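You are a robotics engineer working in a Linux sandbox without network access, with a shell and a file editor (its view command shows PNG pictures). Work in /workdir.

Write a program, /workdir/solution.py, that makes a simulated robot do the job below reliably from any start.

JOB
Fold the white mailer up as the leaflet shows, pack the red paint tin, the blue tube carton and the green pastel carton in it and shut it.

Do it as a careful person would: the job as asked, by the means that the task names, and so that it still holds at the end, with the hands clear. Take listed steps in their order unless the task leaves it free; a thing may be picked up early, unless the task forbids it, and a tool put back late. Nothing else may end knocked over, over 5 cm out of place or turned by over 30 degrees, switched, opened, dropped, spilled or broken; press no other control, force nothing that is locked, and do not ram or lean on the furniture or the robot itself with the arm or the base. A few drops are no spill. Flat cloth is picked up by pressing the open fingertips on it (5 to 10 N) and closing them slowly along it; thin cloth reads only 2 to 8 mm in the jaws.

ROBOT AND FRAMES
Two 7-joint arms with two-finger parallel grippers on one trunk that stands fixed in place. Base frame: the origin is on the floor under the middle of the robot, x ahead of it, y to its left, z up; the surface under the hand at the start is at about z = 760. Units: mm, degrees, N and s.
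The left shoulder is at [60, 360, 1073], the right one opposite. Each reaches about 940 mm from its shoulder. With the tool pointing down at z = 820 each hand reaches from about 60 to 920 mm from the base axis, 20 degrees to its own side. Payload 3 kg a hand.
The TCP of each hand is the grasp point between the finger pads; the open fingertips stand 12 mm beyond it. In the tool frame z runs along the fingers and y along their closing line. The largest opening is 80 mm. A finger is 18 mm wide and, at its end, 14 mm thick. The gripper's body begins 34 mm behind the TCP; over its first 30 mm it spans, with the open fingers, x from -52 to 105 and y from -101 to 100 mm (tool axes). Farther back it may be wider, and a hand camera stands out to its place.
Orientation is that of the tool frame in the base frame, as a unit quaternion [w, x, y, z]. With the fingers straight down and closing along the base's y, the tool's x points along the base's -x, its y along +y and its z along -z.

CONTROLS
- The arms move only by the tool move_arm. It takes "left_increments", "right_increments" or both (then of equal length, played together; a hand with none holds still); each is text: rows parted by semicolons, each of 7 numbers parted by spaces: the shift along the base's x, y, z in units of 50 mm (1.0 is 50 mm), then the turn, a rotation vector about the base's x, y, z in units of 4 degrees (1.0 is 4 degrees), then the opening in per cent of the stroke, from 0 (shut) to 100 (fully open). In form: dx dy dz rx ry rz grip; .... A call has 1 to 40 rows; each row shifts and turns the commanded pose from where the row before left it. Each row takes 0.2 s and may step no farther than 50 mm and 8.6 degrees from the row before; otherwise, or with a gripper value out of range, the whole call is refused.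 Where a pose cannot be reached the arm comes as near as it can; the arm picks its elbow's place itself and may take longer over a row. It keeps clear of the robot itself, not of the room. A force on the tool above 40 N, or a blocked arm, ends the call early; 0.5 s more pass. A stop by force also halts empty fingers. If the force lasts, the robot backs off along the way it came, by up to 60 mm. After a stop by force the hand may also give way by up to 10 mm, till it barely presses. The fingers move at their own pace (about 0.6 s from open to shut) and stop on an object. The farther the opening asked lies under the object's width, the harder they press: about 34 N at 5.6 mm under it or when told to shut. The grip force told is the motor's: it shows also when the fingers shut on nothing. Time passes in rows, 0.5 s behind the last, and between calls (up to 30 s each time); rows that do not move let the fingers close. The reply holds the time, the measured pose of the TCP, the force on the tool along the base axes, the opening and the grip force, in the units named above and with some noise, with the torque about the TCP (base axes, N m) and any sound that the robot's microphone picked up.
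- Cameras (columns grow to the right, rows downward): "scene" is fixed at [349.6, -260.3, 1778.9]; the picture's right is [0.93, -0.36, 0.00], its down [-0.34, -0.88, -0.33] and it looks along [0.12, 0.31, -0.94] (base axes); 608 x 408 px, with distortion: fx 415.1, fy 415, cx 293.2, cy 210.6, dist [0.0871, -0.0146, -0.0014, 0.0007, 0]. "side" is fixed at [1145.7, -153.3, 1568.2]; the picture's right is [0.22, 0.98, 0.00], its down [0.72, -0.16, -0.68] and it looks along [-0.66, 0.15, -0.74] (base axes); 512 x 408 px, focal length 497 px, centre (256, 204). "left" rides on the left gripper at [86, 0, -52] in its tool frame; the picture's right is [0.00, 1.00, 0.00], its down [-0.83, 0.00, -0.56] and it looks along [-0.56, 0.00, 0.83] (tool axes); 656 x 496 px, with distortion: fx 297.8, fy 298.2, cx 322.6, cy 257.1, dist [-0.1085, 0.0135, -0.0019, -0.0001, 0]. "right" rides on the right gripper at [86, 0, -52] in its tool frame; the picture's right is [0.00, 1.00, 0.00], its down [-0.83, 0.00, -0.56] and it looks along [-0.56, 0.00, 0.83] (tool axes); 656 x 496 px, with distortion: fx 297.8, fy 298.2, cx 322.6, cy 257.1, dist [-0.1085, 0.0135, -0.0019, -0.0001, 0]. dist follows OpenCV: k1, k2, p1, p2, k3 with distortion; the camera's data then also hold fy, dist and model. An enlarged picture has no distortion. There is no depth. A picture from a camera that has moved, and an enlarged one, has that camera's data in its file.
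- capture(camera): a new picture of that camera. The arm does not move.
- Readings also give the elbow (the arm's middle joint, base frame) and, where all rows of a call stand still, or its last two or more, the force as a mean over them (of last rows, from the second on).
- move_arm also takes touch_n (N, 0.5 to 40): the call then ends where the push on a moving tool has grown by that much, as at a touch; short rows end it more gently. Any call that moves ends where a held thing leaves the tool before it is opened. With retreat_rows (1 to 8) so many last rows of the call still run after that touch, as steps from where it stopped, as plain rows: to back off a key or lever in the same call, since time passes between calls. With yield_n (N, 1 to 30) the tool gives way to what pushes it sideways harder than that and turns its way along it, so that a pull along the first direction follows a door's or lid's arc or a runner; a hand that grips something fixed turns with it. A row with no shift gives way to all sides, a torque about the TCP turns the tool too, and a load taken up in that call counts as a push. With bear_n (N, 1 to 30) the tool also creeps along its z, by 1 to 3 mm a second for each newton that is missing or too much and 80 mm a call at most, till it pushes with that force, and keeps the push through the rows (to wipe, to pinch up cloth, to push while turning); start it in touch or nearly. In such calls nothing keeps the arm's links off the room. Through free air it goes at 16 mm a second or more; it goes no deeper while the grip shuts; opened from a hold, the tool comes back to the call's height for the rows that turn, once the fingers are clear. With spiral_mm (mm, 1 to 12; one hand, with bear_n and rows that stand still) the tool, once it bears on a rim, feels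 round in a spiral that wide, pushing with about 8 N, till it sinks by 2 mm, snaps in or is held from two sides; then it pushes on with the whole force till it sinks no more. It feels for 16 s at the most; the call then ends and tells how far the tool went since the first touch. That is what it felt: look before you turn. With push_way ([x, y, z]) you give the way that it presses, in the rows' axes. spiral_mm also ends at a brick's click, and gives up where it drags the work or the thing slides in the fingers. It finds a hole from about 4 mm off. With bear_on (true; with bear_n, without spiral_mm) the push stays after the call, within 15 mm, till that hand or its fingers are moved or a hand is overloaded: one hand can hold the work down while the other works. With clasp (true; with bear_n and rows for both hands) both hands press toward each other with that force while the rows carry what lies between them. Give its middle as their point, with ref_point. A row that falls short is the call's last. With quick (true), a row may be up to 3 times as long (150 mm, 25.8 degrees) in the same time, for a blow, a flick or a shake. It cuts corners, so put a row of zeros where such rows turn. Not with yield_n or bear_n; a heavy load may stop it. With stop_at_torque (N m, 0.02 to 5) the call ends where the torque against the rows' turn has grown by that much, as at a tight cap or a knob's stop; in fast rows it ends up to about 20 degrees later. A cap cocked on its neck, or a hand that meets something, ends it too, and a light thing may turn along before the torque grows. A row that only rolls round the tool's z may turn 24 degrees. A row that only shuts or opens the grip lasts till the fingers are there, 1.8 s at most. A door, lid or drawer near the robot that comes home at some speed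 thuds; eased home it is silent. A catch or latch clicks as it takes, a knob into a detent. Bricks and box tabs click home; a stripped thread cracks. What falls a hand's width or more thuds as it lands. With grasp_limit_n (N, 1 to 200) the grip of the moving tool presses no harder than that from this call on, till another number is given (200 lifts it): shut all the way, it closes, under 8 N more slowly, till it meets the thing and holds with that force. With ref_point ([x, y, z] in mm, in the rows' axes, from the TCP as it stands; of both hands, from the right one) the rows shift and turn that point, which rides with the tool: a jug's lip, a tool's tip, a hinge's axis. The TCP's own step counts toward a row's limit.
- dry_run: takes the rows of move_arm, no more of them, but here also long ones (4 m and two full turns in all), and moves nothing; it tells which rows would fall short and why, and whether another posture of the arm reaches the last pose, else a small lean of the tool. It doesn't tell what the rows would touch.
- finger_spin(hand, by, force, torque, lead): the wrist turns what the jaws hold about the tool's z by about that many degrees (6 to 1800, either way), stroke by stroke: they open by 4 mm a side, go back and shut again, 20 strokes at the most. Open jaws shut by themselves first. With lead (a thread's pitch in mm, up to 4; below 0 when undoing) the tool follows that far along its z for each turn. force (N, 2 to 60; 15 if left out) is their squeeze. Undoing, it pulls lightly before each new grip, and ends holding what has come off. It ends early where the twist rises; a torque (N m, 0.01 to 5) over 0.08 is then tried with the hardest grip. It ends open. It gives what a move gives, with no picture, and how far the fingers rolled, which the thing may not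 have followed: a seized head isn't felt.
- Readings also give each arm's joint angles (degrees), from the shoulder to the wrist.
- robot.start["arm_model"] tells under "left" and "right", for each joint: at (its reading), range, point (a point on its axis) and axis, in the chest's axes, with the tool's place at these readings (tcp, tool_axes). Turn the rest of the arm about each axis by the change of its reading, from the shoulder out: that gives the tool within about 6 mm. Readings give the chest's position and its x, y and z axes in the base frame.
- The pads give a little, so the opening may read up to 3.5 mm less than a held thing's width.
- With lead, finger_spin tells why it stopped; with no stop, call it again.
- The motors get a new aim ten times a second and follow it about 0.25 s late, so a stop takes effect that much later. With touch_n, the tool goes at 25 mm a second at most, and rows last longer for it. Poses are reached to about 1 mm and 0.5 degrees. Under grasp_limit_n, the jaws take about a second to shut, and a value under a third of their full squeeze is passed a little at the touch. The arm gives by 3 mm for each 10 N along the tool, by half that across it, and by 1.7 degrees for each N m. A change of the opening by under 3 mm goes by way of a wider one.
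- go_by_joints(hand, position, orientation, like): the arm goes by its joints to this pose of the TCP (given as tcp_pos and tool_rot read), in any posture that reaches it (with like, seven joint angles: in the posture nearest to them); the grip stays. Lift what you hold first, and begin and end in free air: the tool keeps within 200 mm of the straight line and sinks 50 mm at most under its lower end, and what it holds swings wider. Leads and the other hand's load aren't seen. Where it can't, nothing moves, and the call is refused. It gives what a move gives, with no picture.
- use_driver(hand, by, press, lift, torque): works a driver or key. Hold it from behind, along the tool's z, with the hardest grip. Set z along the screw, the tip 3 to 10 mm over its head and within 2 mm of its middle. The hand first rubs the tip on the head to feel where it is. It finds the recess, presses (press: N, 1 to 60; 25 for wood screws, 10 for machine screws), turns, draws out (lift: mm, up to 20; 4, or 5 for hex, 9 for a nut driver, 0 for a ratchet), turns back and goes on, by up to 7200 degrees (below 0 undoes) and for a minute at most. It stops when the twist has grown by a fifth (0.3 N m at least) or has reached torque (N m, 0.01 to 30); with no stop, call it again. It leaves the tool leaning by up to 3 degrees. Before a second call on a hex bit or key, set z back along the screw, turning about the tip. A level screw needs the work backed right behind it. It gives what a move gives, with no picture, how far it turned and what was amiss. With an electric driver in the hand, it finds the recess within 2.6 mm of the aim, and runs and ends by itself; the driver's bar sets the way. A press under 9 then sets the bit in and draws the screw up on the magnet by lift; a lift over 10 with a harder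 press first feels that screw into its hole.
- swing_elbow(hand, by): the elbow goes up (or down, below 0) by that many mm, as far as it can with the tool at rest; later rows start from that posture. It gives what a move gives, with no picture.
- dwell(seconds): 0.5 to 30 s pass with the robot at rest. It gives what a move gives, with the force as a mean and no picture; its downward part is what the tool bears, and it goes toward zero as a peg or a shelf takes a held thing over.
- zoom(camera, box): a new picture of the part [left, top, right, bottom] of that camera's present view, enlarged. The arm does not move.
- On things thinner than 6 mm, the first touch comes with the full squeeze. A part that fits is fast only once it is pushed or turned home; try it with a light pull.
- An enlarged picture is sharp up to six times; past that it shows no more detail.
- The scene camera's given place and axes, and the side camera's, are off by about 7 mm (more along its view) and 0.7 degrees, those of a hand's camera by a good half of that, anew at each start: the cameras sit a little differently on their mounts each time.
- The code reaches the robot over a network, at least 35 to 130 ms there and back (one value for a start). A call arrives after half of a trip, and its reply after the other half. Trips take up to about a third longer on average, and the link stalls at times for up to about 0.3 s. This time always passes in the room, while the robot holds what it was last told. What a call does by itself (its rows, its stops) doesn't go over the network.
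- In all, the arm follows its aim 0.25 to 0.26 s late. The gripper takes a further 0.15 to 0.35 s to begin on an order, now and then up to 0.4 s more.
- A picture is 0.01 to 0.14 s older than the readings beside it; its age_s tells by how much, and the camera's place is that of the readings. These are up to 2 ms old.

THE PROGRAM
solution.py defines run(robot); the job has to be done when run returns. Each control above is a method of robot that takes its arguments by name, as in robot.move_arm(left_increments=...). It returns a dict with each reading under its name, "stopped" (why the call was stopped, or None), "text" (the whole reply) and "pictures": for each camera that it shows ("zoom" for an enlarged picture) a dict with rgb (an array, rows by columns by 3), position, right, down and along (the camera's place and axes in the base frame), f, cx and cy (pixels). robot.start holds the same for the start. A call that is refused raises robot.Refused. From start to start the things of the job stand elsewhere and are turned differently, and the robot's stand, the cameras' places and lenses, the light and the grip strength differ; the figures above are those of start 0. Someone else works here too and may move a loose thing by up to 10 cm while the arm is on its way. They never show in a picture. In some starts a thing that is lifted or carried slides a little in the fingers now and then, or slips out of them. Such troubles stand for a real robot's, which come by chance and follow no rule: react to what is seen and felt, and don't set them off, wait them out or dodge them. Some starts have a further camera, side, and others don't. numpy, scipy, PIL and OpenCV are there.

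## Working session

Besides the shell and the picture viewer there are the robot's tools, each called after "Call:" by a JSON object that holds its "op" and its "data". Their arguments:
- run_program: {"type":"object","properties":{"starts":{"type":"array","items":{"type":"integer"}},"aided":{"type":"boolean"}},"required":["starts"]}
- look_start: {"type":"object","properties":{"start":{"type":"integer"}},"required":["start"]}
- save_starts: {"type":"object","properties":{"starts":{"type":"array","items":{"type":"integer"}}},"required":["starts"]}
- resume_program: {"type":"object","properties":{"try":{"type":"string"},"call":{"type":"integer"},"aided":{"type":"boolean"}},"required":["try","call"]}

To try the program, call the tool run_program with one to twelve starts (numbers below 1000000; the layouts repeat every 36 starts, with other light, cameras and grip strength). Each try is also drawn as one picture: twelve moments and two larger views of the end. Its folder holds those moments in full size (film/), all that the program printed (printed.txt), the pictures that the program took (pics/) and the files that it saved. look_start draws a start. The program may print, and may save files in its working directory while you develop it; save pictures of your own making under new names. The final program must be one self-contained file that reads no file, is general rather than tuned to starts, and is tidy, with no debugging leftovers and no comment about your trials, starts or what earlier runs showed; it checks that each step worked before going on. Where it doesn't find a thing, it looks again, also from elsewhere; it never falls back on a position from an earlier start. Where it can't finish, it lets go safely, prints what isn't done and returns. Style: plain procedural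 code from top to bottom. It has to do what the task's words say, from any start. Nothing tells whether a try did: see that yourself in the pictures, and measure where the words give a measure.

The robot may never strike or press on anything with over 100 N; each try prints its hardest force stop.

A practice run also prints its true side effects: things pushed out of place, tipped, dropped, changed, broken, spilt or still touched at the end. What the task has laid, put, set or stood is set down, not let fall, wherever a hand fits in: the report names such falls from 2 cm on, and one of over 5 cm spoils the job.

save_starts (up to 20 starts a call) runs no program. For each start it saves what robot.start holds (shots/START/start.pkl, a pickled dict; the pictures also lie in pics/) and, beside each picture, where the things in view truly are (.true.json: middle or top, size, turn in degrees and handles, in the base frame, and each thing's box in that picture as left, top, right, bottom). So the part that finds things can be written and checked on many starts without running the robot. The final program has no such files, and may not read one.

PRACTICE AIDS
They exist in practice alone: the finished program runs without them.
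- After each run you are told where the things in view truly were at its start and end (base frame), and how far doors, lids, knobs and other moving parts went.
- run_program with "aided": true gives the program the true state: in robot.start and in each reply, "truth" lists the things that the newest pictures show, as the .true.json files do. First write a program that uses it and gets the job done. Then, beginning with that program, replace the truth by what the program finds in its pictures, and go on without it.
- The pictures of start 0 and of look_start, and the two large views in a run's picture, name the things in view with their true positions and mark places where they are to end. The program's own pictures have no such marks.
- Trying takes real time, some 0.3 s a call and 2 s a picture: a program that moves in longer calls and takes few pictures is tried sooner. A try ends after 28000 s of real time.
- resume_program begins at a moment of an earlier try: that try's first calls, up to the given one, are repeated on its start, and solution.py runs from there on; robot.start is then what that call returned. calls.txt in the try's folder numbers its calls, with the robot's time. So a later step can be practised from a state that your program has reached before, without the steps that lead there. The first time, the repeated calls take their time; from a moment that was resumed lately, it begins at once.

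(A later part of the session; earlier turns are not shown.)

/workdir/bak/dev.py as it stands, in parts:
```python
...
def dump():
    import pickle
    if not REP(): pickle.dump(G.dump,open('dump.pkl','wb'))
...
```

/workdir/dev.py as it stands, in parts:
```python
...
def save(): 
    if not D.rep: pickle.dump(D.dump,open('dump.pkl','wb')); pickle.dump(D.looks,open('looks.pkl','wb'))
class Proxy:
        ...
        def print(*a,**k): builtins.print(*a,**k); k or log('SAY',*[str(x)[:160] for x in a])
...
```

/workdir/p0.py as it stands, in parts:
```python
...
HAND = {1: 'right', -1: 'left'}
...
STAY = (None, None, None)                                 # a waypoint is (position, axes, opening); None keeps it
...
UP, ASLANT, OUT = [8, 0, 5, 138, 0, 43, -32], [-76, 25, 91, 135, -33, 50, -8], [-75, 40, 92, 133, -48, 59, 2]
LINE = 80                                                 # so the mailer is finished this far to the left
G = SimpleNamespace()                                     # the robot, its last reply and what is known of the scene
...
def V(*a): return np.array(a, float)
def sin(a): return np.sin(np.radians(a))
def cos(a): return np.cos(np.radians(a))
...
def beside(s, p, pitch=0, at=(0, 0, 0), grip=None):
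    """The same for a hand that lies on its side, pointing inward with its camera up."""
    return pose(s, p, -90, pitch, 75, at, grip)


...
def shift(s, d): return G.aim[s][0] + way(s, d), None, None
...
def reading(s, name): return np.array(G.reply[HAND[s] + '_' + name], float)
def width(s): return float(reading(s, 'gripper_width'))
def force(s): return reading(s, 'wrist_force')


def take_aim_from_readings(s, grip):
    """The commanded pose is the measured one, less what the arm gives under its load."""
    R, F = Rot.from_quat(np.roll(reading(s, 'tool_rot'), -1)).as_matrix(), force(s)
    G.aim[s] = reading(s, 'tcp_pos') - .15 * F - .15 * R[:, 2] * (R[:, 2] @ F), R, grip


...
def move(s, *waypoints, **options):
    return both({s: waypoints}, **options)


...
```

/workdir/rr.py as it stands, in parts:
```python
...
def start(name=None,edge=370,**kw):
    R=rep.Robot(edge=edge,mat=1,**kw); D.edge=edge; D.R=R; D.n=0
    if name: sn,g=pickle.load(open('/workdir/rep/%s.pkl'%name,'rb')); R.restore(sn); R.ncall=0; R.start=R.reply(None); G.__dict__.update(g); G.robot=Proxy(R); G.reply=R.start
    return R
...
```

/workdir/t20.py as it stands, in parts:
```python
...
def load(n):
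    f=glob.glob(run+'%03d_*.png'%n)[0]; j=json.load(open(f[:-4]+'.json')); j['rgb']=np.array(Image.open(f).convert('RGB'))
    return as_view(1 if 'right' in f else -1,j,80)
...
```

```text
truly, at the end (base frame, mm): white mailer middle [539.0, 76.0, 761.0], turned -92.0 degrees; red paint tin middle [550.0, 79.0, 772.0], turned 87.0 degrees; white mailer inside top [543.0, 76.0, 763.0], turned -92.0 degrees; blue tube carton middle [549.0, 79.0, 789.0], turned 88.0 degrees; green pastel carton middle [550.0, 78.0, 806.0], turned 88.0 degrees; white mailer right wall top middle [536.0, -9.0, 821.0], turned to 88.0 degrees (shut 90.0, open 0.0); white mailer left wall top middle [541.0, 161.0, 821.0], turned to 88.0 degrees (shut 90.0, open 0.0); white mailer right outer wall middle [536.0, -12.0, 791.0], turned to 89.5 degrees (shut 90.0, open 0.0); white mailer right inner wall middle [536.0, -5.0, 792.0], turned to 91.3 degrees (shut 90.0, open 0.0); white mailer right back ear middle [566.0, -10.0, 789.0], turned to 89.5 degrees (shut 90.0, open 0.0); white mailer left outer wall middle [541.0, 165.0, 791.0], turned to 89.5 degrees (shut 90.0, open 0.0); white mailer right lid wing middle [537.0, 2.0, 797.0], turned to 96.0 degrees (shut 90.0, open 0.0); white mailer right front ear middle [506.0, -8.0, 790.0], turned to 89.5 degrees (shut 90.0, open 0.0); white mailer left front ear middle [510.0, 162.0, 790.0], turned to 89.8 degrees (shut 90.0, open 0.0); white mailer left inner wall middle [541.0, 158.0, 792.0], turned to 91.3 degrees (shut 90.0, open 0.0); white mailer left lid wing middle [541.0, 151.0, 797.0], turned to 96.6 degrees (shut 90.0, open 0.0)
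truly, parts that move: white mailer right front ear turns from 90 (shut) to 0 (open) degrees: 0 at the start, -7.6 to 158.9 on the way, 89.5 at the end; watercolour set lid turns from 0 (shut) to 184 (open) degrees: -0 at the start, -0 to -0 on the way, -0 at the end; white mailer left lid wing turns from 90 (shut) to 0 (open) degrees: -0 at the start, -0.6 to 163.3 on the way, 96.6 at the end; white mailer tuck flap turns from 90 (shut) to 0 (open) degrees: -0 at the start, -0.6 to 118.4 on the way, 88.4 at the end; white mailer lid turns from 90 (shut) to 0 (open) degrees: -0 at the start, -77.9 to 91.2 on the way, 91.2 at the end; white mailer right inner wall turns from 90 (shut) to 0 (open) degrees: -0 at the start, -0 to 110.2 on the way, 91.3 at the end; white mailer right wall top turns from 90 (shut) to 0 (open) degrees: -0 at the start, -0.1 to 99 on the way, 88 at the end; white mailer right outer wall turns from 90 (shut) to 0 (open) degrees: -0 at the start, -2.2 to 90.5 on the way, 89.5 at the end
The mailer is folded, packed and shut.

start 1459: the program ran to its end; ended at 1010 s after 515 calls; force stops 0; side effects: none; picture: runs/047_start1459/film.png
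truly, at the start (base frame, mm): white mailer middle [593.0, 100.0, 762.0], turned -58.0 degrees; red paint tin middle [622.0, 535.0, 769.0], turned -32.0 degrees; white mailer inside top [597.0, 102.0, 764.0], turned -58.0 degrees; blue tube carton middle [623.0, -167.0, 768.0], turned 85.0 degrees; green pastel carton middle [550.0, -206.0, 768.0], turned 152.0 degrees; white mailer left inner wall middle [497.0, 256.0, 762.0], turned to 0.0 degrees (shut 90.0, open 0.0); white mailer left wall top middle [514.0, 228.0, 762.0], turned to 0.0 degrees (shut 90.0, open 0.0); white mailer left outer wall middle [531.0, 200.0, 762.0], turned to 0.0 degrees (shut 90.0, open 0.0); white mailer left front ear middle [466.0, 149.0, 761.0], turned to 0.0 degrees (shut 90.0, open 0.0); white mailer left back ear middle [606.0, 236.0, 762.0], turned to 0.0 degrees (shut 90.0, open 0.0); white mailer front wall middle [523.0, 56.0, 762.0], turned to 0.0 degrees (shut 90.0, open 0.0); white mailer left lid wing middle [682.0, 271.0, 763.0], turned to -0.0 degrees (shut 90.0, open 0.0); white mailer right front ear middle [581.0, -36.0, 762.0], turned to -0.0 degrees (shut 90.0, open 0.0); white mailer back wall middle [664.0, 144.0, 763.0], turned to 0.0 degrees (shut 90.0, open 0.0); white mailer lid middle [734.0, 187.0, 763.0], turned to -0.0 degrees (shut 90.0, open 0.0); white mailer right wall top middle [673.0, -28.0, 763.0], turned to -0.0 degrees (shut 90.0, open 0.0)
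truly, at the end (base frame, mm): white mailer middle [594.0, 78.0, 761.0], turned -92.0 degrees; red paint tin middle [607.0, 78.0, 772.0], turned -92.0 degrees; white mailer inside top [598.0, 78.0, 763.0], turned -92.0 degrees; blue tube carton middle [605.0, 78.0, 789.0], turned 88.0 degrees; green pastel carton middle [605.0, 79.0, 806.0], turned -92.0 degrees; white mailer right wall top middle [592.0, -7.0, 821.0], turned to 88.5 degrees (shut 90.0, open 0.0); white mailer left wall top middle [597.0, 163.0, 821.0], turned to 88.1 degrees (shut 90.0, open 0.0); white mailer right front ear middle [561.0, -6.0, 790.0], turned to 89.5 degrees (shut 90.0, open 0.0); white mailer right outer wall middle [592.0, -10.0, 791.0], turned to 89.5 degrees (shut 90.0, open 0.0); white mailer left front ear middle [566.0, 164.0, 790.0], turned to 89.5 degrees (shut 90.0, open 0.0); white mailer left outer wall middle [597.0, 167.0, 791.0], turned to 89.5 degrees (shut 90.0, open 0.0); white mailer right inner wall middle [592.0, -3.0, 792.0], turned to 90.8 degrees (shut 90.0, open 0.0); white mailer right lid wing middle [593.0, 4.0, 797.0], turned to 96.5 degrees (shut 90.0, open 0.0); white mailer left inner wall middle [597.0, 160.0, 792.0], turned to 91.2 degrees (shut 90.0, open 0.0); white mailer left lid wing middle [597.0, 153.0, 797.0], turned to 96.5 degrees (shut 90.0, open 0.0); white mailer right back ear middle [621.0, -8.0, 789.0], turned to 89.5 degrees (shut 90.0, open 0.0)
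truly, parts that move: white mailer left inner wall turns from 90 (shut) to 0 (open) degrees: 0 at the start, 0 to 109.5 on the way, 91.2 at the end; white mailer left wall top turns from 90 (shut) to 0 (open) degrees: 0 at the start, -0.6 to 98.7 on the way, 88.1 at the end; white mailer left outer wall turns from 90 (shut) to 0 (open) degrees: 0 at the start, -0.9 to 90.5 on the way, 89.5 at the end; white mailer left front ear turns from 90 (shut) to 0 (open) degrees: 0 at the start, -8.1 to 154.5 on the way, 89.5 at the end; white mailer left back ear turns from 90 (shut) to 0 (open) degrees: 0 at the start, -27.8 to 158.1 on the way, 89.5 at the end; white mailer front wall turns from 90 (shut) to 0 (open) degrees: 0 at the start, 0 to 138.8 on the way, 89.1 at the end; white mailer left lid wing turns from 90 (shut) to 0 (open) degrees: -0 at the start, -0 to 163.4 on the way, 96.5 at the end; white mailer right front ear turns from 90 (shut) to 0 (open) degrees: -0 at the start, -8.1 to 158.7 on the way, 89.5 at the end
Packing the blue tube carton: what the hand held slipped out
The mailer is folded, packed and shut.

start 1534: the program ran to its end; ended at 966 s after 505 calls; force stops 1, the hardest at 40 N; side effects: none; picture: runs/047_start1534/film.png
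truly, at the start (base frame, mm): white mailer middle [541.0, 84.0, 762.0], turned -102.0 degrees; red paint tin middle [608.0, 398.0, 769.0], turned -53.0 degrees; white mailer inside top [545.0, 83.0, 764.0], turned -102.0 degrees; blue tube carton middle [503.0, -311.0, 768.0], turned -47.0 degrees; green pastel carton middle [633.0, -176.0, 768.0], turned 174.0 degrees; white mailer right inner wall middle [502.0, -95.0, 762.0], turned to -0.0 degrees (shut 90.0, open 0.0); watercolour set lid middle [834.0, -275.0, 779.0], turned to -0.0 degrees (shut 0.0, open 184.0); white mailer right lid wing middle [682.0, -47.0, 763.0], turned to 0.0 degrees (shut 90.0, open 0.0); white mailer right back ear middle [598.0, -39.0, 763.0], turned to -0.0 degrees (shut 90.0, open 0.0); pocket watercolour set middle [835.0, -275.0, 768.0], turned -86.0 degrees; white mailer right wall top middle [509.0, -63.0, 762.0], turned to -0.0 degrees (shut 90.0, open 0.0); empty half pan middle [795.0, -385.0, 767.0], turned -108.0 degrees; white mailer left inner wall middle [580.0, 263.0, 763.0], turned to -0.0 degrees (shut 90.0, open 0.0); white mailer left front ear middle [484.0, 208.0, 762.0], turned to -0.0 degrees (shut 90.0, open 0.0); white mailer left wall top middle [573.0, 232.0, 763.0], turned to -0.0 degrees (shut 90.0, open 0.0); white mailer right outer wall middle [516.0, -31.0, 762.0], turned to -0.0 degrees (shut 90.0, open 0.0)
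truly, at the end (base frame, mm): white mailer middle [598.0, 83.0, 761.0], turned -92.0 degrees; red paint tin middle [610.0, 87.0, 772.0], turned -92.0 degrees; white mailer inside top [602.0, 83.0, 763.0], turned -92.0 degrees; blue tube carton middle [610.0, 82.0, 789.0], turned 88.0 degrees; green pastel carton middle [609.0, 80.0, 806.0], turned -92.0 degrees; white mailer left wall top middle [601.0, 168.0, 821.0], turned to 89.0 degrees (shut 90.0, open 0.0); white mailer right wall top middle [595.0, -2.0, 821.0], turned to 89.0 degrees (shut 90.0, open 0.0); white mailer left front ear middle [570.0, 169.0, 790.0], turned to 89.6 degrees (shut 90.0, open 0.0); white mailer left outer wall middle [601.0, 171.0, 791.0], turned to 89.5 degrees (shut 90.0, open 0.0); white mailer right front ear middle [564.0, -1.0, 790.0], turned to 89.5 degrees (shut 90.0, open 0.0); white mailer right outer wall middle [595.0, -6.0, 791.0], turned to 89.5 degrees (shut 90.0, open 0.0); white mailer left inner wall middle [601.0, 164.0, 792.0], turned to 90.3 degrees (shut 90.0, open 0.0); white mailer left lid wing middle [601.0, 157.0, 797.0], turned to 96.4 degrees (shut 90.0, open 0.0); white mailer right inner wall middle [595.0, 1.0, 792.0], turned to 90.3 degrees (shut 90.0, open 0.0); white mailer right lid wing middle [596.0, 8.0, 797.0], turned to 96.3 degrees (shut 90.0, open 0.0); white mailer left back ear middle [630.0, 167.0, 789.0], turned to 89.5 degrees (shut 90.0, open 0.0)
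truly, parts that move: white mailer right inner wall turns from 90 (shut) to 0 (open) degrees: -0 at the start, -0.1 to 104.1 on the way, 90.3 at the end; watercolour set lid turns from 0 (shut) to 184 (open) degrees: -0 at the start, -0 to -0 on the way, -0 at the end; white mailer right lid wing turns from 90 (shut) to 0 (open) degrees: 0 at the start, 0 to 162.9 on the way, 96.3 at the end; white mailer right back ear turns from 90 (shut) to 0 (open) degrees: -0 at the start, -35.1 to 165.6 on the way, 89.5 at the end; white mailer right wall top turns from 90 (shut) to 0 (open) degrees: -0 at the start, -0 to 98.8 on the way, 89 at the end; white mailer left inner wall turns from 90 (shut) to 0 (open) degrees: -0 at the start, -0 to 103.7 on the way, 90.3 at the end; white mailer left front ear turns from 90 (shut) to 0 (open) degrees: -0 at the start, -7.5 to 159.6 on the way, 89.6 at the end; white mailer left wall top turns from 90 (shut) to 0 (open) degrees: -0 at the start, -0.6 to 98.7 on the way, 89 at the end
Moving the red paint tin aside: what the hand held slipped out
The mailer is folded, packed and shut.

start 1608: the program ran to its end; ended at 1017 s after 524 calls; force stops 1, the hardest at 40 N; side effects: none; picture: runs/047_start1608/film.png
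truly, at the start (base frame, mm): white mailer middle [577.0, -24.0, 762.0], turned -82.0 degrees; red paint tin middle [482.0, 250.0, 769.0], turned 87.0 degrees; white mailer inside top [581.0, -23.0, 764.0], turned -82.0 degrees; blue tube carton middle [464.0, -334.0, 768.0], turned 76.0 degrees; green pastel carton middle [643.0, -328.0, 768.0], turned 87.0 degrees; white mailer left inner wall middle [552.0, 157.0, 762.0], turned to -0.0 degrees (shut 90.0, open 0.0); white mailer left wall top middle [556.0, 125.0, 762.0], turned to -0.0 degrees (shut 90.0, open 0.0); white mailer left outer wall middle [561.0, 93.0, 762.0], turned to -0.0 degrees (shut 90.0, open 0.0); white mailer left front ear middle [481.0, 72.0, 762.0], turned to 0.0 degrees (shut 90.0, open 0.0); white mailer left back ear middle [643.0, 95.0, 763.0], turned to 0.0 degrees (shut 90.0, open 0.0); white mailer right inner wall middle [603.0, -205.0, 763.0], turned to -0.0 degrees (shut 90.0, open 0.0); white mailer left lid wing middle [728.0, 97.0, 764.0], turned to 0.0 degrees (shut 90.0, open 0.0); white mailer right wall top middle [598.0, -173.0, 763.0], turned to -0.0 degrees (shut 90.0, open 0.0); white mailer front wall middle [495.0, -36.0, 762.0], turned to 0.0 degrees (shut 90.0, open 0.0); white mailer back wall middle [660.0, -12.0, 763.0], turned to 0.0 degrees (shut 90.0, open 0.0); white mailer right outer wall middle [594.0, -141.0, 763.0], turned to -0.0 degrees (shut 90.0, open 0.0)
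truly, at the end (base frame, mm): white mailer middle [596.0, 83.0, 761.0], turned -90.0 degrees; red paint tin middle [608.0, 86.0, 772.0], turned 90.0 degrees; white mailer inside top [600.0, 83.0, 763.0], turned -90.0 degrees; blue tube carton middle [606.0, 80.0, 789.0], turned 91.0 degrees; green pastel carton middle [607.0, 81.0, 806.0], turned 91.0 degrees; white mailer left wall top middle [596.0, 168.0, 821.0], turned to 88.4 degrees (shut 90.0, open 0.0); white mailer right wall top middle [595.0, -3.0, 821.0], turned to 88.0 degrees (shut 90.0, open 0.0); white mailer left front ear middle [565.0, 168.0, 790.0], turned to 89.5 degrees (shut 90.0, open 0.0); white mailer left outer wall middle [596.0, 171.0, 791.0], turned to 89.5 degrees (shut 90.0, open 0.0); white mailer right front ear middle [565.0, -2.0, 790.0], turned to 89.5 degrees (shut 90.0, open 0.0); white mailer right outer wall middle [595.0, -6.0, 791.0], turned to 89.5 degrees (shut 90.0, open 0.0); white mailer left inner wall middle [596.0, 164.0, 792.0], turned to 90.9 degrees (shut 90.0, open 0.0); white mailer left lid wing middle [597.0, 157.0, 797.0], turned to 96.4 degrees (shut 90.0, open 0.0); white mailer right inner wall middle [596.0, 1.0, 792.0], turned to 91.3 degrees (shut 90.0, open 0.0); white mailer right lid wing middle [596.0, 7.0, 797.0], turned to 94.8 degrees (shut 90.0, open 0.0); white mailer left back ear middle [626.0, 168.0, 789.0], turned to 89.5 degrees (shut 90.0, open 0.0)
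truly, parts that move: white mailer left inner wall turns from 90 (shut) to 0 (open) degrees: -0 at the start, -0 to 107.7 on the way, 90.9 at the end; white mailer left wall top turns from 90 (shut) to 0 (open) degrees: -0 at the start, -0.6 to 98.8 on the way, 88.4 at the end; white mailer left outer wall turns from 90 (shut) to 0 (open) degrees: -0 at the start, -0.2 to 90.4 on the way, 89.5 at the end; white mailer left front ear turns from 90 (shut) to 0 (open) degrees: 0 at the start, -7.9 to 156.4 on the way, 89.5 at the end; white mailer left back ear turns from 90 (shut) to 0 (open) degrees: 0 at the start, -32.5 to 157.2 on the way, 89.5 at the end; white mailer right inner wall turns from 90 (shut) to 0 (open) degrees: -0 at the start, -0 to 109.4 on the way, 91.3 at the end; white mailer left lid wing turns from 90 (shut) to 0 (open) degrees: 0 at the start, 0 to 163.5 on the way, 96.4 at the end; white mailer right wall top turns from 90 (shut) to 0 (open) degrees: -0 at the start, -0.1 to 98.5 on the way, 88 at the end
Trying to fold the back wall: the finger has missed the card's edge
The mailer is folded, packed and shut.

start 1687: the program ran to its end; ended at 1078 s after 560 calls; force stops 0; side effects: none; picture: runs/047_start1687/film.png
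truly, at the start (base frame, mm): white mailer middle [715.0, 22.0, 763.0], turned 130.0 degrees; red paint tin middle [621.0, 285.0, 769.0], turned -74.0 degrees; white mailer inside top [712.0, 20.0, 765.0], turned 130.0 degrees; blue tube carton middle [610.0, -366.0, 768.0], turned -157.0 degrees; green pastel carton middle [577.0, -242.0, 768.0], turned -80.0 degrees; white mailer tuck flap middle [529.0, -135.0, 762.0], turned to 0.0 degrees (shut 90.0, open 0.0); white mailer left lid wing middle [652.0, -160.0, 763.0], turned to -0.0 degrees (shut 90.0, open 0.0); white mailer lid middle [588.0, -84.0, 762.0], turned to 0.1 degrees (shut 90.0, open 0.0); white mailer right inner wall middle [597.0, 162.0, 762.0], turned to -0.0 degrees (shut 90.0, open 0.0); white mailer left back ear middle [722.0, -114.0, 763.0], turned to 0.0 degrees (shut 90.0, open 0.0); white mailer right lid wing middle [525.0, -9.0, 762.0], turned to 0.0 degrees (shut 90.0, open 0.0); white mailer back wall middle [651.0, -32.0, 763.0], turned to 0.0 degrees (shut 90.0, open 0.0); white mailer right wall top middle [618.0, 138.0, 762.0], turned to -0.0 degrees (shut 90.0, open 0.0); white mailer right outer wall middle [639.0, 113.0, 763.0], turned to -0.0 degrees (shut 90.0, open 0.0); white mailer right back ear middle [582.0, 52.0, 762.0], turned to -0.0 degrees (shut 90.0, open 0.0); white mailer right front ear middle [708.0, 158.0, 763.0], turned to -0.0 degrees (shut 90.0, open 0.0)
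truly, at the end (base frame, mm): white mailer middle [615.0, 77.0, 761.0], turned -91.0 degrees; red paint tin middle [628.0, 77.0, 772.0], turned -91.0 degrees; white mailer inside top [619.0, 77.0, 763.0], turned -91.0 degrees; blue tube carton middle [628.0, 74.0, 789.0], turned -91.0 degrees; green pastel carton middle [629.0, 73.0, 806.0], turned -91.0 degrees; white mailer right wall top middle [614.0, -8.0, 821.0], turned to 88.2 degrees (shut 90.0, open 0.0); white mailer left wall top middle [617.0, 162.0, 821.0], turned to 88.6 degrees (shut 90.0, open 0.0); white mailer right front ear middle [583.0, -7.0, 790.0], turned to 89.5 degrees (shut 90.0, open 0.0); white mailer left front ear middle [586.0, 163.0, 790.0], turned to 89.5 degrees (shut 90.0, open 0.0); white mailer right outer wall middle [614.0, -11.0, 791.0], turned to 89.5 degrees (shut 90.0, open 0.0); white mailer left outer wall middle [617.0, 166.0, 791.0], turned to 89.5 degrees (shut 90.0, open 0.0); white mailer right inner wall middle [614.0, -4.0, 792.0], turned to 91.1 degrees (shut 90.0, open 0.0); white mailer right lid wing middle [615.0, 2.0, 797.0], turned to 96.2 degrees (shut 90.0, open 0.0); white mailer left inner wall middle [617.0, 159.0, 792.0], turned to 90.7 degrees (shut 90.0, open 0.0); white mailer left lid wing middle [618.0, 152.0, 797.0], turned to 96.3 degrees (shut 90.0, open 0.0); white mailer right back ear middle [643.0, -9.0, 789.0], turned to 89.5 degrees (shut 90.0, open 0.0)
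truly, parts that move: white mailer tuck flap turns from 90 (shut) to 0 (open) degrees: 0 at the start, -0.1 to 120.8 on the way, 88.4 at the end; white mailer left lid wing turns from 90 (shut) to 0 (open) degrees: -0 at the start, -0.1 to 164.6 on the way, 96.3 at the end; white mailer lid turns from 90 (shut) to 0 (open) degrees: 0.1 at the start, -76.4 to 91.2 on the way, 91.2 at the end; white mailer right inner wall turns from 90 (shut) to 0 (open) degrees: -0 at the start, -0 to 102.8 on the way, 91.1 at the end; white mailer left back ear turns from 90 (shut) to 0 (open) degrees: 0 at the start, -27.8 to 159.1 on the way, 89.5 at the end; white mailer right lid wing turns from 90 (shut) to 0 (open) degrees: 0 at the start, 0 to 162.2 on the way, 96.2 at the end; white mailer back wall turns from 90 (shut) to 0 (open) degrees: 0 at the start, -0.4 to 148.1 on the way, 91.3 at the end; white mailer right wall top turns from 90 (shut) to 0 (open) degrees: -0 at the start, -0 to 98.6 on the way, 88.2 at the end
The mailer is folded, packed and shut.

start 1761: the program ran to its end; ended at 916 s after 482 calls; force stops 0; side effects: none; picture: runs/047_start1761/film.png
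truly, at the start (base frame, mm): white mailer middle [448.0, -141.0, 762.0], turned -79.0 degrees; red paint tin middle [387.0, 203.0, 769.0], turned 2.0 degrees; white mailer inside top [452.0, -141.0, 764.0], turned -79.0 degrees; blue tube carton middle [454.0, -410.0, 768.0], turned -153.0 degrees; green pastel carton middle [359.0, -464.0, 768.0], turned -89.0 degrees; white mailer left back ear middle [508.0, -19.0, 763.0], turned to 0.0 degrees (shut 90.0, open 0.0); white mailer left lid wing middle [592.0, -13.0, 763.0], turned to 0.0 degrees (shut 90.0, open 0.0); white mailer left outer wall middle [425.0, -26.0, 762.0], turned to -0.0 degrees (shut 90.0, open 0.0); white mailer left wall top middle [419.0, 7.0, 762.0], turned to -0.0 degrees (shut 90.0, open 0.0); white mailer lid middle [610.0, -110.0, 764.0], turned to -0.0 degrees (shut 90.0, open 0.0); white mailer back wall middle [530.0, -126.0, 763.0], turned to 0.0 degrees (shut 90.0, open 0.0); white mailer left inner wall middle [413.0, 38.0, 762.0], turned to -0.0 degrees (shut 90.0, open 0.0); white mailer tuck flap middle [687.0, -95.0, 764.0], turned to -0.0 degrees (shut 90.0, open 0.0); white mailer right front ear middle [388.0, -264.0, 762.0], turned to -0.0 degrees (shut 90.0, open 0.0); white mailer right inner wall middle [482.0, -321.0, 763.0], turned to -0.0 degrees (shut 90.0, open 0.0); white mailer left front ear middle [347.0, -50.0, 762.0], turned to 0.0 degrees (shut 90.0, open 0.0)
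truly, at the end (base frame, mm): white mailer middle [539.0, 73.0, 761.0], turned -93.0 degrees; red paint tin middle [550.0, 74.0, 772.0], turned -94.0 degrees; white mailer inside top [543.0, 73.0, 763.0], turned -93.0 degrees; blue tube carton middle [548.0, 72.0, 789.0], turned -93.0 degrees; green pastel carton middle [548.0, 74.0, 806.0], turned -94.0 degrees; white mailer right wall top middle [534.0, -12.0, 821.0], turned to 87.5 degrees (shut 90.0, open 0.0); white mailer left wall top middle [544.0, 158.0, 821.0], turned to 88.4 degrees (shut 90.0, open 0.0); white mailer right outer wall middle [534.0, -16.0, 791.0], turned to 89.5 degrees (shut 90.0, open 0.0); white mailer right back ear middle [564.0, -14.0, 789.0], turned to 89.5 degrees (shut 90.0, open 0.0); white mailer right inner wall middle [535.0, -9.0, 792.0], turned to 91.8 degrees (shut 90.0, open 0.0); white mailer right lid wing middle [536.0, -2.0, 797.0], turned to 96.8 degrees (shut 90.0, open 0.0); white mailer right front ear middle [504.0, -10.0, 790.0], turned to 89.5 degrees (shut 90.0, open 0.0); white mailer left outer wall middle [544.0, 161.0, 791.0], turned to 89.5 degrees (shut 90.0, open 0.0); white mailer left front ear middle [513.0, 160.0, 790.0], turned to 89.5 degrees (shut 90.0, open 0.0); white mailer left inner wall middle [544.0, 154.0, 792.0], turned to 90.9 degrees (shut 90.0, open 0.0); white mailer left lid wing middle [544.0, 147.0, 797.0], turned to 96.5 degrees (shut 90.0, open 0.0)
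truly, parts that move: white mailer left back ear turns from 90 (shut) to 0 (open) degrees: 0 at the start, -41.3 to 158.7 on the way, 89.5 at the end; white mailer left lid wing turns from 90 (shut) to 0 (open) degrees: 0 at the start, 0 to 162.7 on the way, 96.5 at the end; white mailer left outer wall turns from 90 (shut) to 0 (open) degrees: -0 at the start, -0.1 to 90.4 on the way, 89.5 at the end; white mailer left wall top turns from 90 (shut) to 0 (open) degrees: -0 at the start, -0.6 to 99.1 on the way, 88.4 at the end; white mailer lid turns from 90 (shut) to 0 (open) degrees: -0 at the start, -77.8 to 91.2 on the way, 91.2 at the end; white mailer back wall turns from 90 (shut) to 0 (open) degrees: 0 at the start, 0 to 151 on the way, 91.3 at the end; white mailer left inner wall turns from 90 (shut) to 0 (open) degrees: -0 at the start, -0.1 to 109.3 on the way, 90.9 at the end; white mailer tuck flap turns from 90 (shut) to 0 (open) degrees: -0 at the start, -0 to 117.6 on the way, 88.4 at the end
The mailer is folded, packed and shut.

start 1835: the program ran to its end; ended at 1075 s after 559 calls; force stops 0; side effects: none; picture: runs/047_start1835/film.png
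truly, at the start (base frame, mm): white mailer middle [500.0, -18.0, 762.0], turned -144.0 degrees; red paint tin middle [479.0, 255.0, 769.0], turned -143.0 degrees; white mailer inside top [503.0, -21.0, 764.0], turned -144.0 degrees; blue tube carton middle [429.0, -276.0, 768.0], turned -86.0 degrees; green pastel carton middle [559.0, -330.0, 768.0], turned -68.0 degrees; white mailer left inner wall middle [649.0, 89.0, 763.0], turned to -0.0 degrees (shut 90.0, open 0.0); white mailer left wall top middle [623.0, 70.0, 763.0], turned to -0.0 degrees (shut 90.0, open 0.0); white mailer left front ear middle [541.0, 112.0, 763.0], turned to -0.0 degrees (shut 90.0, open 0.0); white mailer right lid wing middle [518.0, -210.0, 763.0], turned to -0.0 degrees (shut 90.0, open 0.0); white mailer left outer wall middle [596.0, 51.0, 763.0], turned to -0.0 degrees (shut 90.0, open 0.0); white mailer right back ear middle [460.0, -148.0, 762.0], turned to -0.0 degrees (shut 90.0, open 0.0); white mailer tuck flap middle [643.0, -215.0, 763.0], turned to -0.0 degrees (shut 90.0, open 0.0); white mailer lid middle [597.0, -152.0, 763.0], turned to -0.0 degrees (shut 90.0, open 0.0); white mailer left back ear middle [637.0, -21.0, 763.0], turned to 0.0 degrees (shut 90.0, open 0.0); white mailer front wall middle [452.0, 50.0, 762.0], turned to 0.0 degrees (shut 90.0, open 0.0); white mailer back wall middle [549.0, -86.0, 763.0], turned to 0.0 degrees (shut 90.0, open 0.0)
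truly, at the end (base frame, mm): white mailer middle [588.0, 79.0, 761.0], turned -92.0 degrees; red paint tin middle [597.0, 79.0, 772.0], turned 88.0 degrees; white mailer inside top [592.0, 78.0, 763.0], turned -92.0 degrees; blue tube carton middle [599.0, 81.0, 789.0], turned -93.0 degrees; green pastel carton middle [600.0, 80.0, 806.0], turned 87.0 degrees; white mailer right wall top middle [585.0, -7.0, 821.0], turned to 87.6 degrees (shut 90.0, open 0.0); white mailer left wall top middle [592.0, 164.0, 821.0], turned to 88.0 degrees (shut 90.0, open 0.0); white mailer right outer wall middle [584.0, -10.0, 791.0], turned to 89.5 degrees (shut 90.0, open 0.0); white mailer right front ear middle [554.0, -5.0, 790.0], turned to 89.5 degrees (shut 90.0, open 0.0); white mailer left front ear middle [561.0, 165.0, 790.0], turned to 89.7 degrees (shut 90.0, open 0.0); white mailer left outer wall middle [592.0, 167.0, 791.0], turned to 89.5 degrees (shut 90.0, open 0.0); white mailer right inner wall middle [585.0, -3.0, 792.0], turned to 91.7 degrees (shut 90.0, open 0.0); white mailer right lid wing middle [586.0, 4.0, 797.0], turned to 96.6 degrees (shut 90.0, open 0.0); white mailer left inner wall middle [592.0, 160.0, 792.0], turned to 91.3 degrees (shut 90.0, open 0.0); white mailer left lid wing middle [592.0, 153.0, 797.0], turned to 96.7 degrees (shut 90.0, open 0.0); white mailer right back ear middle [614.0, -8.0, 789.0], turned to 89.5 degrees (shut 90.0, open 0.0)
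truly, parts that move: white mailer left inner wall turns from 90 (shut) to 0 (open) degrees: -0 at the start, -0 to 109.7 on the way, 91.3 at the end; white mailer left wall top turns from 90 (shut) to 0 (open) degrees: -0 at the start, -0.6 to 99 on the way, 88 at the end; white mailer left front ear turns from 90 (shut) to 0 (open) degrees: -0 at the start, -7.4 to 158.1 on the way, 89.7 at the end; white mailer right lid wing turns from 90 (shut) to 0 (open) degrees: -0 at the start, -0.1 to 166.3 on the way, 96.6 at the end; white mailer left outer wall turns from 90 (shut) to 0 (open) degrees: -0 at the start, -3.8 to 90.5 on the way, 89.5 at the end; white mailer right back ear turns from 90 (shut) to 0 (open) degrees: -0 at the start, -39.7 to 167.4 on the way, 89.5 at the end; white mailer tuck flap turns from 90 (shut) to 0 (open) degrees: -0 at the start, -0 to 117.8 on the way, 88.4 at the end; white mailer lid turns from 90 (shut) to 0 (open) degrees: -0 at the start, -77.4 to 91.2 on the way, 91.2 at the end
Packing the green pastel carton: what the hand held slipped out
Packing the green pastel carton: what the hand held slipped out
The mailer is folded, packed and shut.
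```

View /workdir/runs/047_start1310/film.png

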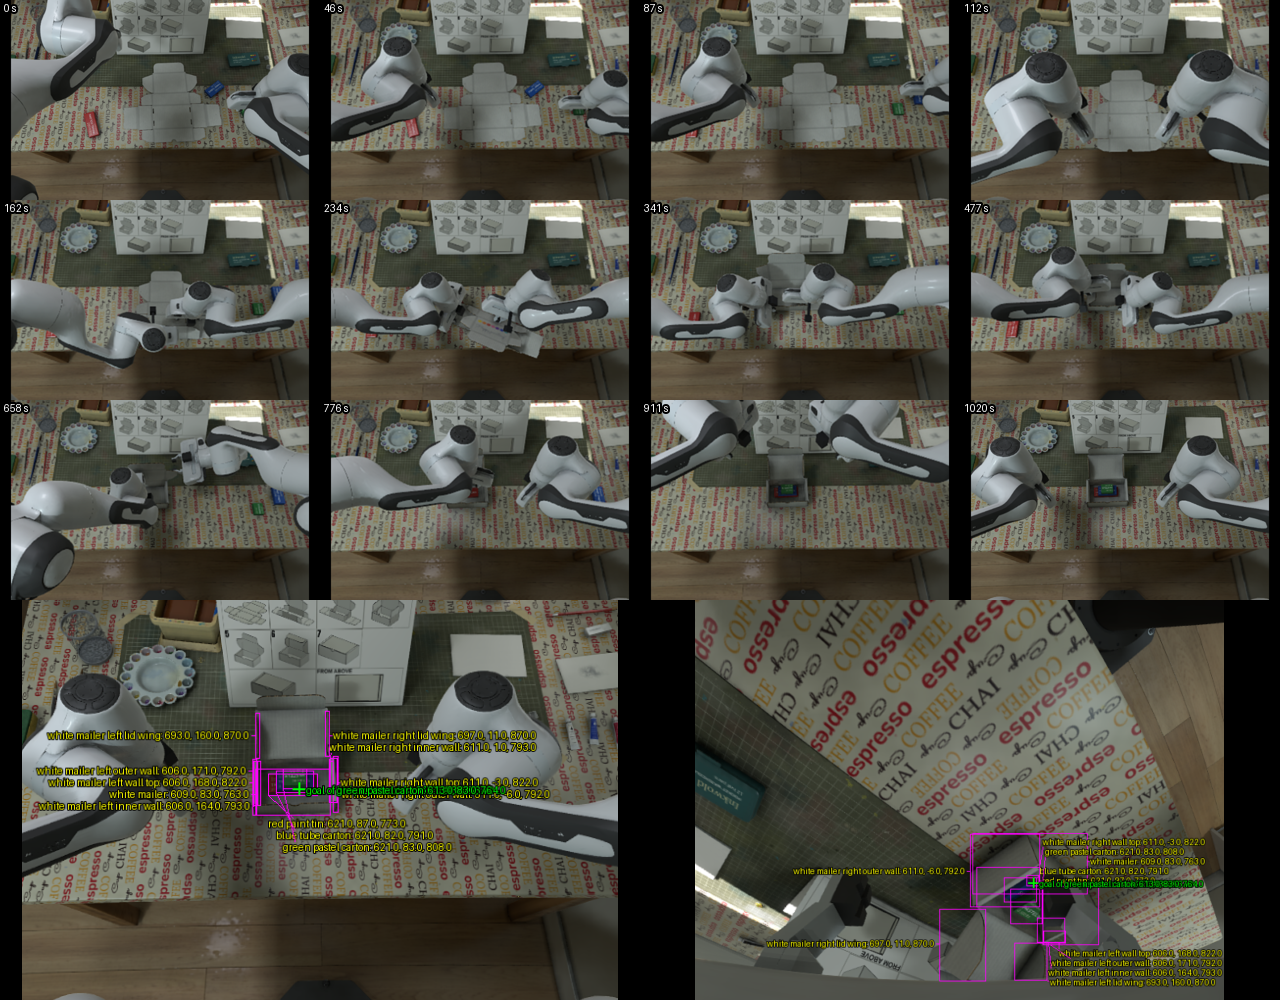

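```bash
cd /workdir; grep -n go_by_joints runs/047_start1310/calls.txt | tail -14; ls runs/047_start1310/pics | tail -8; ls runs/047_start1310/film
```

```text
486:486 921.1 s go_by_joints
492:492 930.8 s go_by_joints
497:497 941.2 s go_by_joints
501:501 950.2 s go_by_joints
512:512 963.6 s go_by_joints
513:513 964.4 s go_by_joints
514:514 967.9 s go_by_joints
520:520 977.7 s go_by_joints
525:525 988.1 s go_by_joints
529:529 997.3 s go_by_joints
540:540 1010.4 s go_by_joints
541:541 1011.2 s go_by_joints
545:545 1015.5 s go_by_joints
549:549 1019.7 s go_by_joints
587_right.json
587_right.png
588_left.json
588_left.png
590_right.json
590_right.png
591_left.json
591_left.png
00_0s.png
01_46s.png
02_87s.png
03_112s.png
04_162s.png
05_234s.png
06_341s.png
07_477s.png
08_658s.png
09_776s.png
10_911s.png
11_1020s.png
```

```bash
cd /workdir; grep -oh '"name": "[^"]*"' -r shots/*/pics/*.true.json | sort | uniq -c | sort -rn | grep -v "white mailer" | head -20; ls shots/14 shots/14/pics; cat kin.py | head -60; cat runs/047_start1310/pics/591_left.json | head -40
```

```text
    164 "name": "red paint tin"
    164 "name": "green pastel carton"
    164 "name": "blue tube carton"
     36 "name": "watercolour set lid"
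     28 "name": "pocket watercolour set"
     16 "name": "empty half pan"
      4 "name": "mailer leaflet"
shots/14:
pics
start.pkl

shots/14/pics:
000_left.json
000_left.png
000_left.true.json
000_right.json
000_right.png
000_right.true.json
000_scene.json
000_scene.png
000_scene.true.json
000_side.json
000_side.png
000_side.true.json
"""kinematics-only stand-in: joint margins, wall clearance, arm gap over the whole program"""
import sys,pickle; sys.path.insert(0,'/workdir/rep')
from arm import Arm,balls,gap
import os
src=''.join(open('/workdir/'+f).read() for f in ['p0.py','p1.py','p2.py','p3.py'])
for kv in os.environ.get('SUB','').split('@@'):
    if kv: a,b=kv.split('=>'); assert a in src,a; src=src.replace(a,b)
exec(compile(src,'prog','exec'))
LAY=pickle.load(open('/workdir/lay.pkl','rb'))
def tag():
    f=sys._getframe(2)
    while f.f_code.co_name in('both','move','<lambda>','view_from','take_posture','<listcomp>','home','press','meet_edge','move_arm','note','go_by_joints'): f=f.f_back
    return f.f_code.co_name
class Kin:
    class Refused(Exception): pass
    def __init__(s,k):
        S=pickle.load(open('/workdir/shots/%d/start.pkl'%k,'rb')); s.A={}; s.P={}; s.W={}; s.g={}; s.F={}; s.t=0
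        for h in ('left','right'):
            A=s.A[h]=Arm(h); s.P[h]=[V(*S[h+'_tcp_pos']),Rot.from_quat(np.roll(S[h+'_tool_rot'],-1)).as_matrix()]; s.g[h]=80; s.F[h]=V(0,0,0)
            A.q=V(*S[h+'_joint angles'])*(1 if h=='right' else 1); A.ik(*s.P[h],n=30)
        s.start=s.reply()
    def reply(s,heard=''):
        r=dict(stopped=None,text='',heard=heard,t=s.t)
        for h in s.A: r.update({h+'_tcp_pos':s.P[h][0],h+'_tool_rot':np.roll(Rot.from_matrix(s.P[h][1]).as_quat(),1),h+'_wrist_force':s.F[h],h+'_gripper_width':max(s.g[h],G.__dict__.get('thick',2.5)),h+'_joint angles':s.A[h].q.copy(),h+'_elbow':s.A[h].fk(s.A[h].q)[3][3]})
        return r
    def note(s,hs):
        t=tag()
        def w(k,v,lim):
            if v<lim: s.W[k,t]=min(s.W.get((k,t),1e9),round(v))
        for h in hs:
            A=s.A[h]; e=A.ik(*s.P[h]); w(h[0]+'miss',-e,-1.5); m=np.minimum(A.q-A.rng[:,0],A.rng[:,1]-A.q); m[3]=min(A.q[3]-21,174-A.q[3]); w(h[0]+'j%d'%(m.argmin()+1),m.min(),8); w(h[0]+'j6lo',A.q[5],10)
        n,p,r=balls(s.A['right']); w('wall',(p[:,1]-r).min()-min(-699,min(LAY[G.k][n][0][1] for n in ITEMS)-350),45); w('gap',gap(s.A['left'],s.A['right'])[0],18)
    def go_by_joints(s,hand,position,orientation,like):
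        s.P[hand]=[V(*position),Rot.from_quat(np.roll(orientation,-1)).as_matrix()]; A=s.A[hand]; A.q=V(*like); A.ik(*s.P[hand],n=30); s.note([hand]); s.t+=2; return s.reply()
    def move_arm(s,bear_n=0,push_way=(0,0,-1),**kw):
        rows={h:np.array([[float(x) for x in r.split()] for r in kw[h+'_increments'].split(';')]) for h in s.A if h+'_increments' in kw}
        for i in range(len(next(iter(rows.values())))):
            for h,r in rows.items():
                assert np.linalg.norm(r[i,:3])<1.001 and np.linalg.norm(r[i,3:6])<2.151 and 0<=r[i,6]<=100
                s.P[h]=[s.P[h][0]+50*r[i,:3],Rot.from_rotvec(np.radians(4*r[i,3:6])).as_matrix()@s.P[h][1]]; s.g[h]=r[i,6]*.8; s.F[h]=-bear_n*V(*push_way)
            s.t+=.2
            if any(np.abs(r[i,:6]).max()>0 for r in rows.values()): s.note(rows)
        s.t+=.5; return s.reply('click')
def calibrate(views): return True
def take_view(s): return SimpleNamespace(at=V(0,0,2000))
def table_edge(views): return G.E
def fit_mailer(views,state,*a):
    if G.__dict__.get('box'): return G.box
    return {**state,**G.first}
def fit_item(views,state,reach):
    if state['level']: return state
    if 'items' in G.__dict__: return dict(G.items[state['name']])
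    p,y=LAY[G.k][state['name']]; return dict(state,x=p[0],y=p[1],yaw=y)
_pick,_lock,_meet,_pack,_park=pick,lock_side,meet_edge,pack,park
def pick(s,name,*a): G.thick=ITEMS[name][1]; return _pick(s,name,*a)
def lock_side(s,*a): G.thick=9; r=_lock(s,*a); G.thick=2.5; return r
def ears(s,f=ears): f(s); G.box["back"]=66
def hold_front(*a,f=hold_front): G.thick=2.5; return f(*a)
def carry(*a,f=carry): G.thick=2.5; return f(*a)
def meet_edge(s,d): move(s,shift(s,V(*d)*7+(0,0,-6))); return dict(bear_n=4,push_way=list(way(s,d)))
{"position": [692.6, 304.6, 1153.9], "right": [0.8179, -0.5752, 0.0019], "down": [-0.4779, -0.6777, 0.5588], "along": [-0.3202, -0.4579, -0.8293], "f": 297.8, "cx": 322.6, "cy": 257.1, "fy": 298.2, "dist": [-0.1085, 0.0135, -0.0019, -0.0001, 0], "model": "radial", "age_s": 0.026}
```

View /workdir/runs/047_start1310/pics/591_left.png

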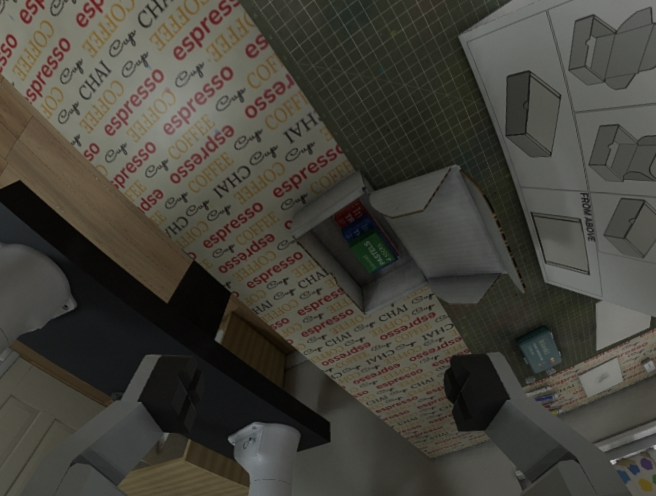

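```bash
cd /workdir; python3 - <<'E'
import glob,json,pickle,numpy as np,cv2
for f in glob.glob('shots/*/pics/*.true.json'):
    T=json.load(open(f)); T=T if isinstance(T,list) else T.get('things',T)
    for t in T:
        if isinstance(t,dict) and t.get('name')=='mailer leaflet': print(f,t)
seen=set()
for f in glob.glob('runs/04*/dump.pkl'):
    for d in pickle.load(open(f,'rb')):
        for t in d.get('truth',[]):
            if 'leaflet' in t['name'] and f not in seen: seen.add(f); print(f,t)
c=json.load(open('runs/047_start1310/pics/591_left.json'))
K=np.array([[c['f'],0,c['cx']],[0,c['fy'],c['cy']],[0,0,1]]); R=np.array([c['right'],c['down'],c['along']])
def ray(u,v): p=cv2.undistortPoints(np.array([[[u,v]]],float),K,np.array(c['dist']))[0,0]; return R.T@np.r_[p,1]
for u,v in ((459,34),(546,285)):
    d=ray(u,v); print(np.array(c['position'])+d*(763-c['position'][2])/d[2])
E
```

```text
shots/33/pics/000_side.true.json {'name': 'mailer leaflet', 'centre': [872.0, -80.0, 895.0], 'size': [420.0, 193.0, 265.0], 'yaw': -90.0, 'tilt': 0, 'foot_top_z': [762.0, 1027.0], 'box': [279, 254, 512, 408]}
shots/33/pics/000_scene.true.json {'name': 'mailer leaflet', 'centre': [872.0, -80.0, 895.0], 'size': [420.0, 193.0, 265.0], 'yaw': -90.0, 'tilt': 0, 'foot_top_z': [762.0, 1027.0], 'box': [383, -6, 615, 189]}
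shots/33/pics/000_right.true.json {'name': 'mailer leaflet', 'centre': [872.0, -80.0, 895.0], 'size': [420.0, 193.0, 265.0], 'yaw': -90.0, 'tilt': 0, 'foot_top_z': [762.0, 1027.0], 'box': [416, 338, 675, 516]}
shots/33/pics/000_left.true.json {'name': 'mailer leaflet', 'centre': [872.0, -80.0, 895.0], 'size': [420.0, 193.0, 265.0], 'yaw': -90.0, 'tilt': 0, 'foot_top_z': [762.0, 1027.0], 'box': [-12, 244, 446, 534]}
runs/041_start29/dump.pkl {'name': 'mailer leaflet', 'centre': [908.0, -128.0, 895.0], 'size': [420.0, 193.0, 265.0], 'yaw': -88.0, 'tilt': 0, 'foot_top_z': [762.0, 1027.0]}
[838.4663217  245.84475046 763.        ]
[ 838.69007488 -196.59979889  763.        ]
```

```bash
cd /workdir; python3 - <<'E'
import json,numpy as np,cv2
c=json.load(open('runs/047_start1310/pics/591_left.json'))
K=np.array([[c['f'],0,c['cx']],[0,c['fy'],c['cy']],[0,0,1]]); R=np.array([c['right'],c['down'],c['along']]); P=np.array(c['position'])
def ray(u,v): p=cv2.undistortPoints(np.array([[[u,v]]],float),K,np.array(c['dist']))[0,0]; return R.T@np.r_[p,1]
d=ray(512,0); print(P+d*(245.8-P[1])/d[1])
d=ray(655,303); print(P+d*(-196.6+10-P[1])/d[1])
E
python3 - <<'E'
from PIL import Image
ims=[Image.open('/workdir/shots/%d/pics/000_side.png'%k) for k in (0,14,33)]
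W=Image.new('RGB',(512*3,408))
for i,m in enumerate(ims): W.paste(m,(512*i,0))
W.save('/workdir/v/o.png')
E
```

```text
[902.9727907  245.8        766.44795645]
[ 936.79772651 -186.6         888.45215533]
```

View /workdir/v/o.png

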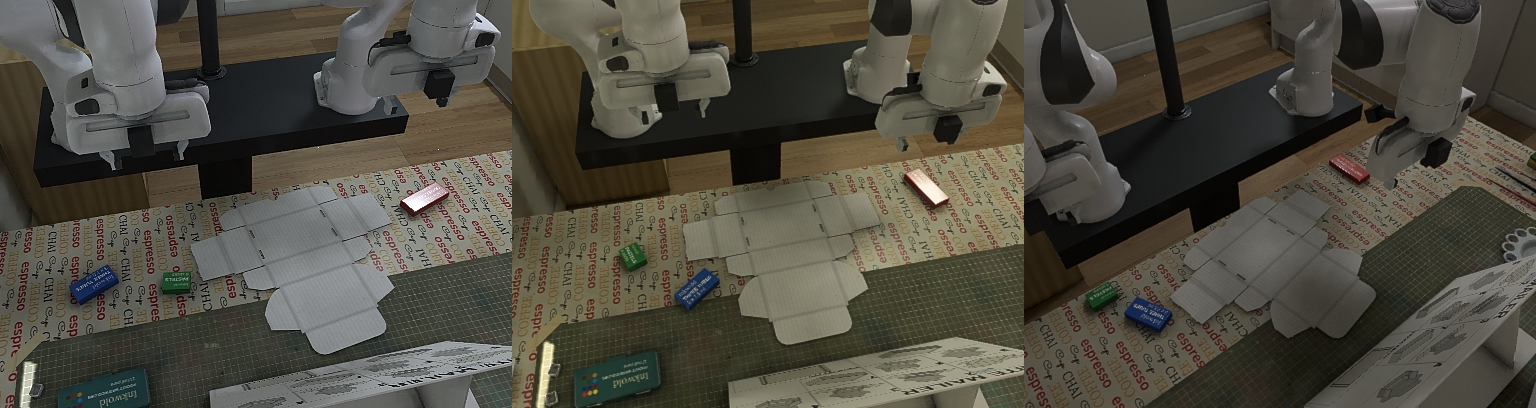

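```bash
cd /workdir; cat > e1.py <<'E'
def run(robot):
    G.robot, G.reply, G.aim, G.clicks, G.line, G.elbows = robot, robot.start, {}, 0, LINE, ASLANT
    np.set_printoptions(precision=2, suppress=True, linewidth=160)
    for s in HAND: take_aim_from_readings(s, min(80, width(s)))
    m=[t for t in robot.start['truth'] if t['name']=='white mailer'][0]
    G.box=dict(x=m['centre'][0],y=m['centre'][1],yaw=m['yaw']); print(G.box)
    def on_lid(a, r, off, x): return V(x, 58, 60.5) + r * V(0, -sin(a), cos(a)) + off * V(0, cos(a), sin(a))
    def behind(a, r, off, pitch=0, x=60): return beside(1, on_lid(a, r, off, x), pitch, grip=2)
    def tell(tag,t):
        F=force(1); T=reading(1,'torque')*1000; p=reading(1,'tcp_pos')
        print(tag,t,'tcp',p,'F',F,'T',T,'lever',np.cross(F,T)/(F@F))
    t=move(1, behind(-60,88,40,x=130),step=8,touch_n=8); tell('leg1',t)
    if not t:
        t=move(1, behind(-60,88,40),step=4,touch_n=8); tell('leg2',t)
    if not t:
        t=move(1, shift(1,(0,40,0)),step=2,touch_n=8); tell('back',t)
    d=G.aim[1][0]
    move(1,*[STAY]*10,bear_n=10,push_way=[1,0,0]); tell('bear',0)
    for c in ('side','scene'):
        try: robot.capture(camera=c)
        except robot.Refused: pass
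    move(1,shift(1,(0,-15,0)))
E
cat p0.py p1.py p2.py p3.py e1.py > solution.py; sed -n 484,496p runs/047_start1310/calls.txt
```

```text
484 916.9 s go_by_joints
485 917.7 s go_by_joints
486 921.1 s go_by_joints
487 922.3 s move_arm
488 923.1 s move_arm
489 924.7 s move_arm
490 926.1 s move_arm
491 927.5 s move_arm
492 930.8 s go_by_joints
493 932.7 s move_arm
494 934.1 s move_arm
495 935.7 s move_arm
496 938.0 s move_arm
```

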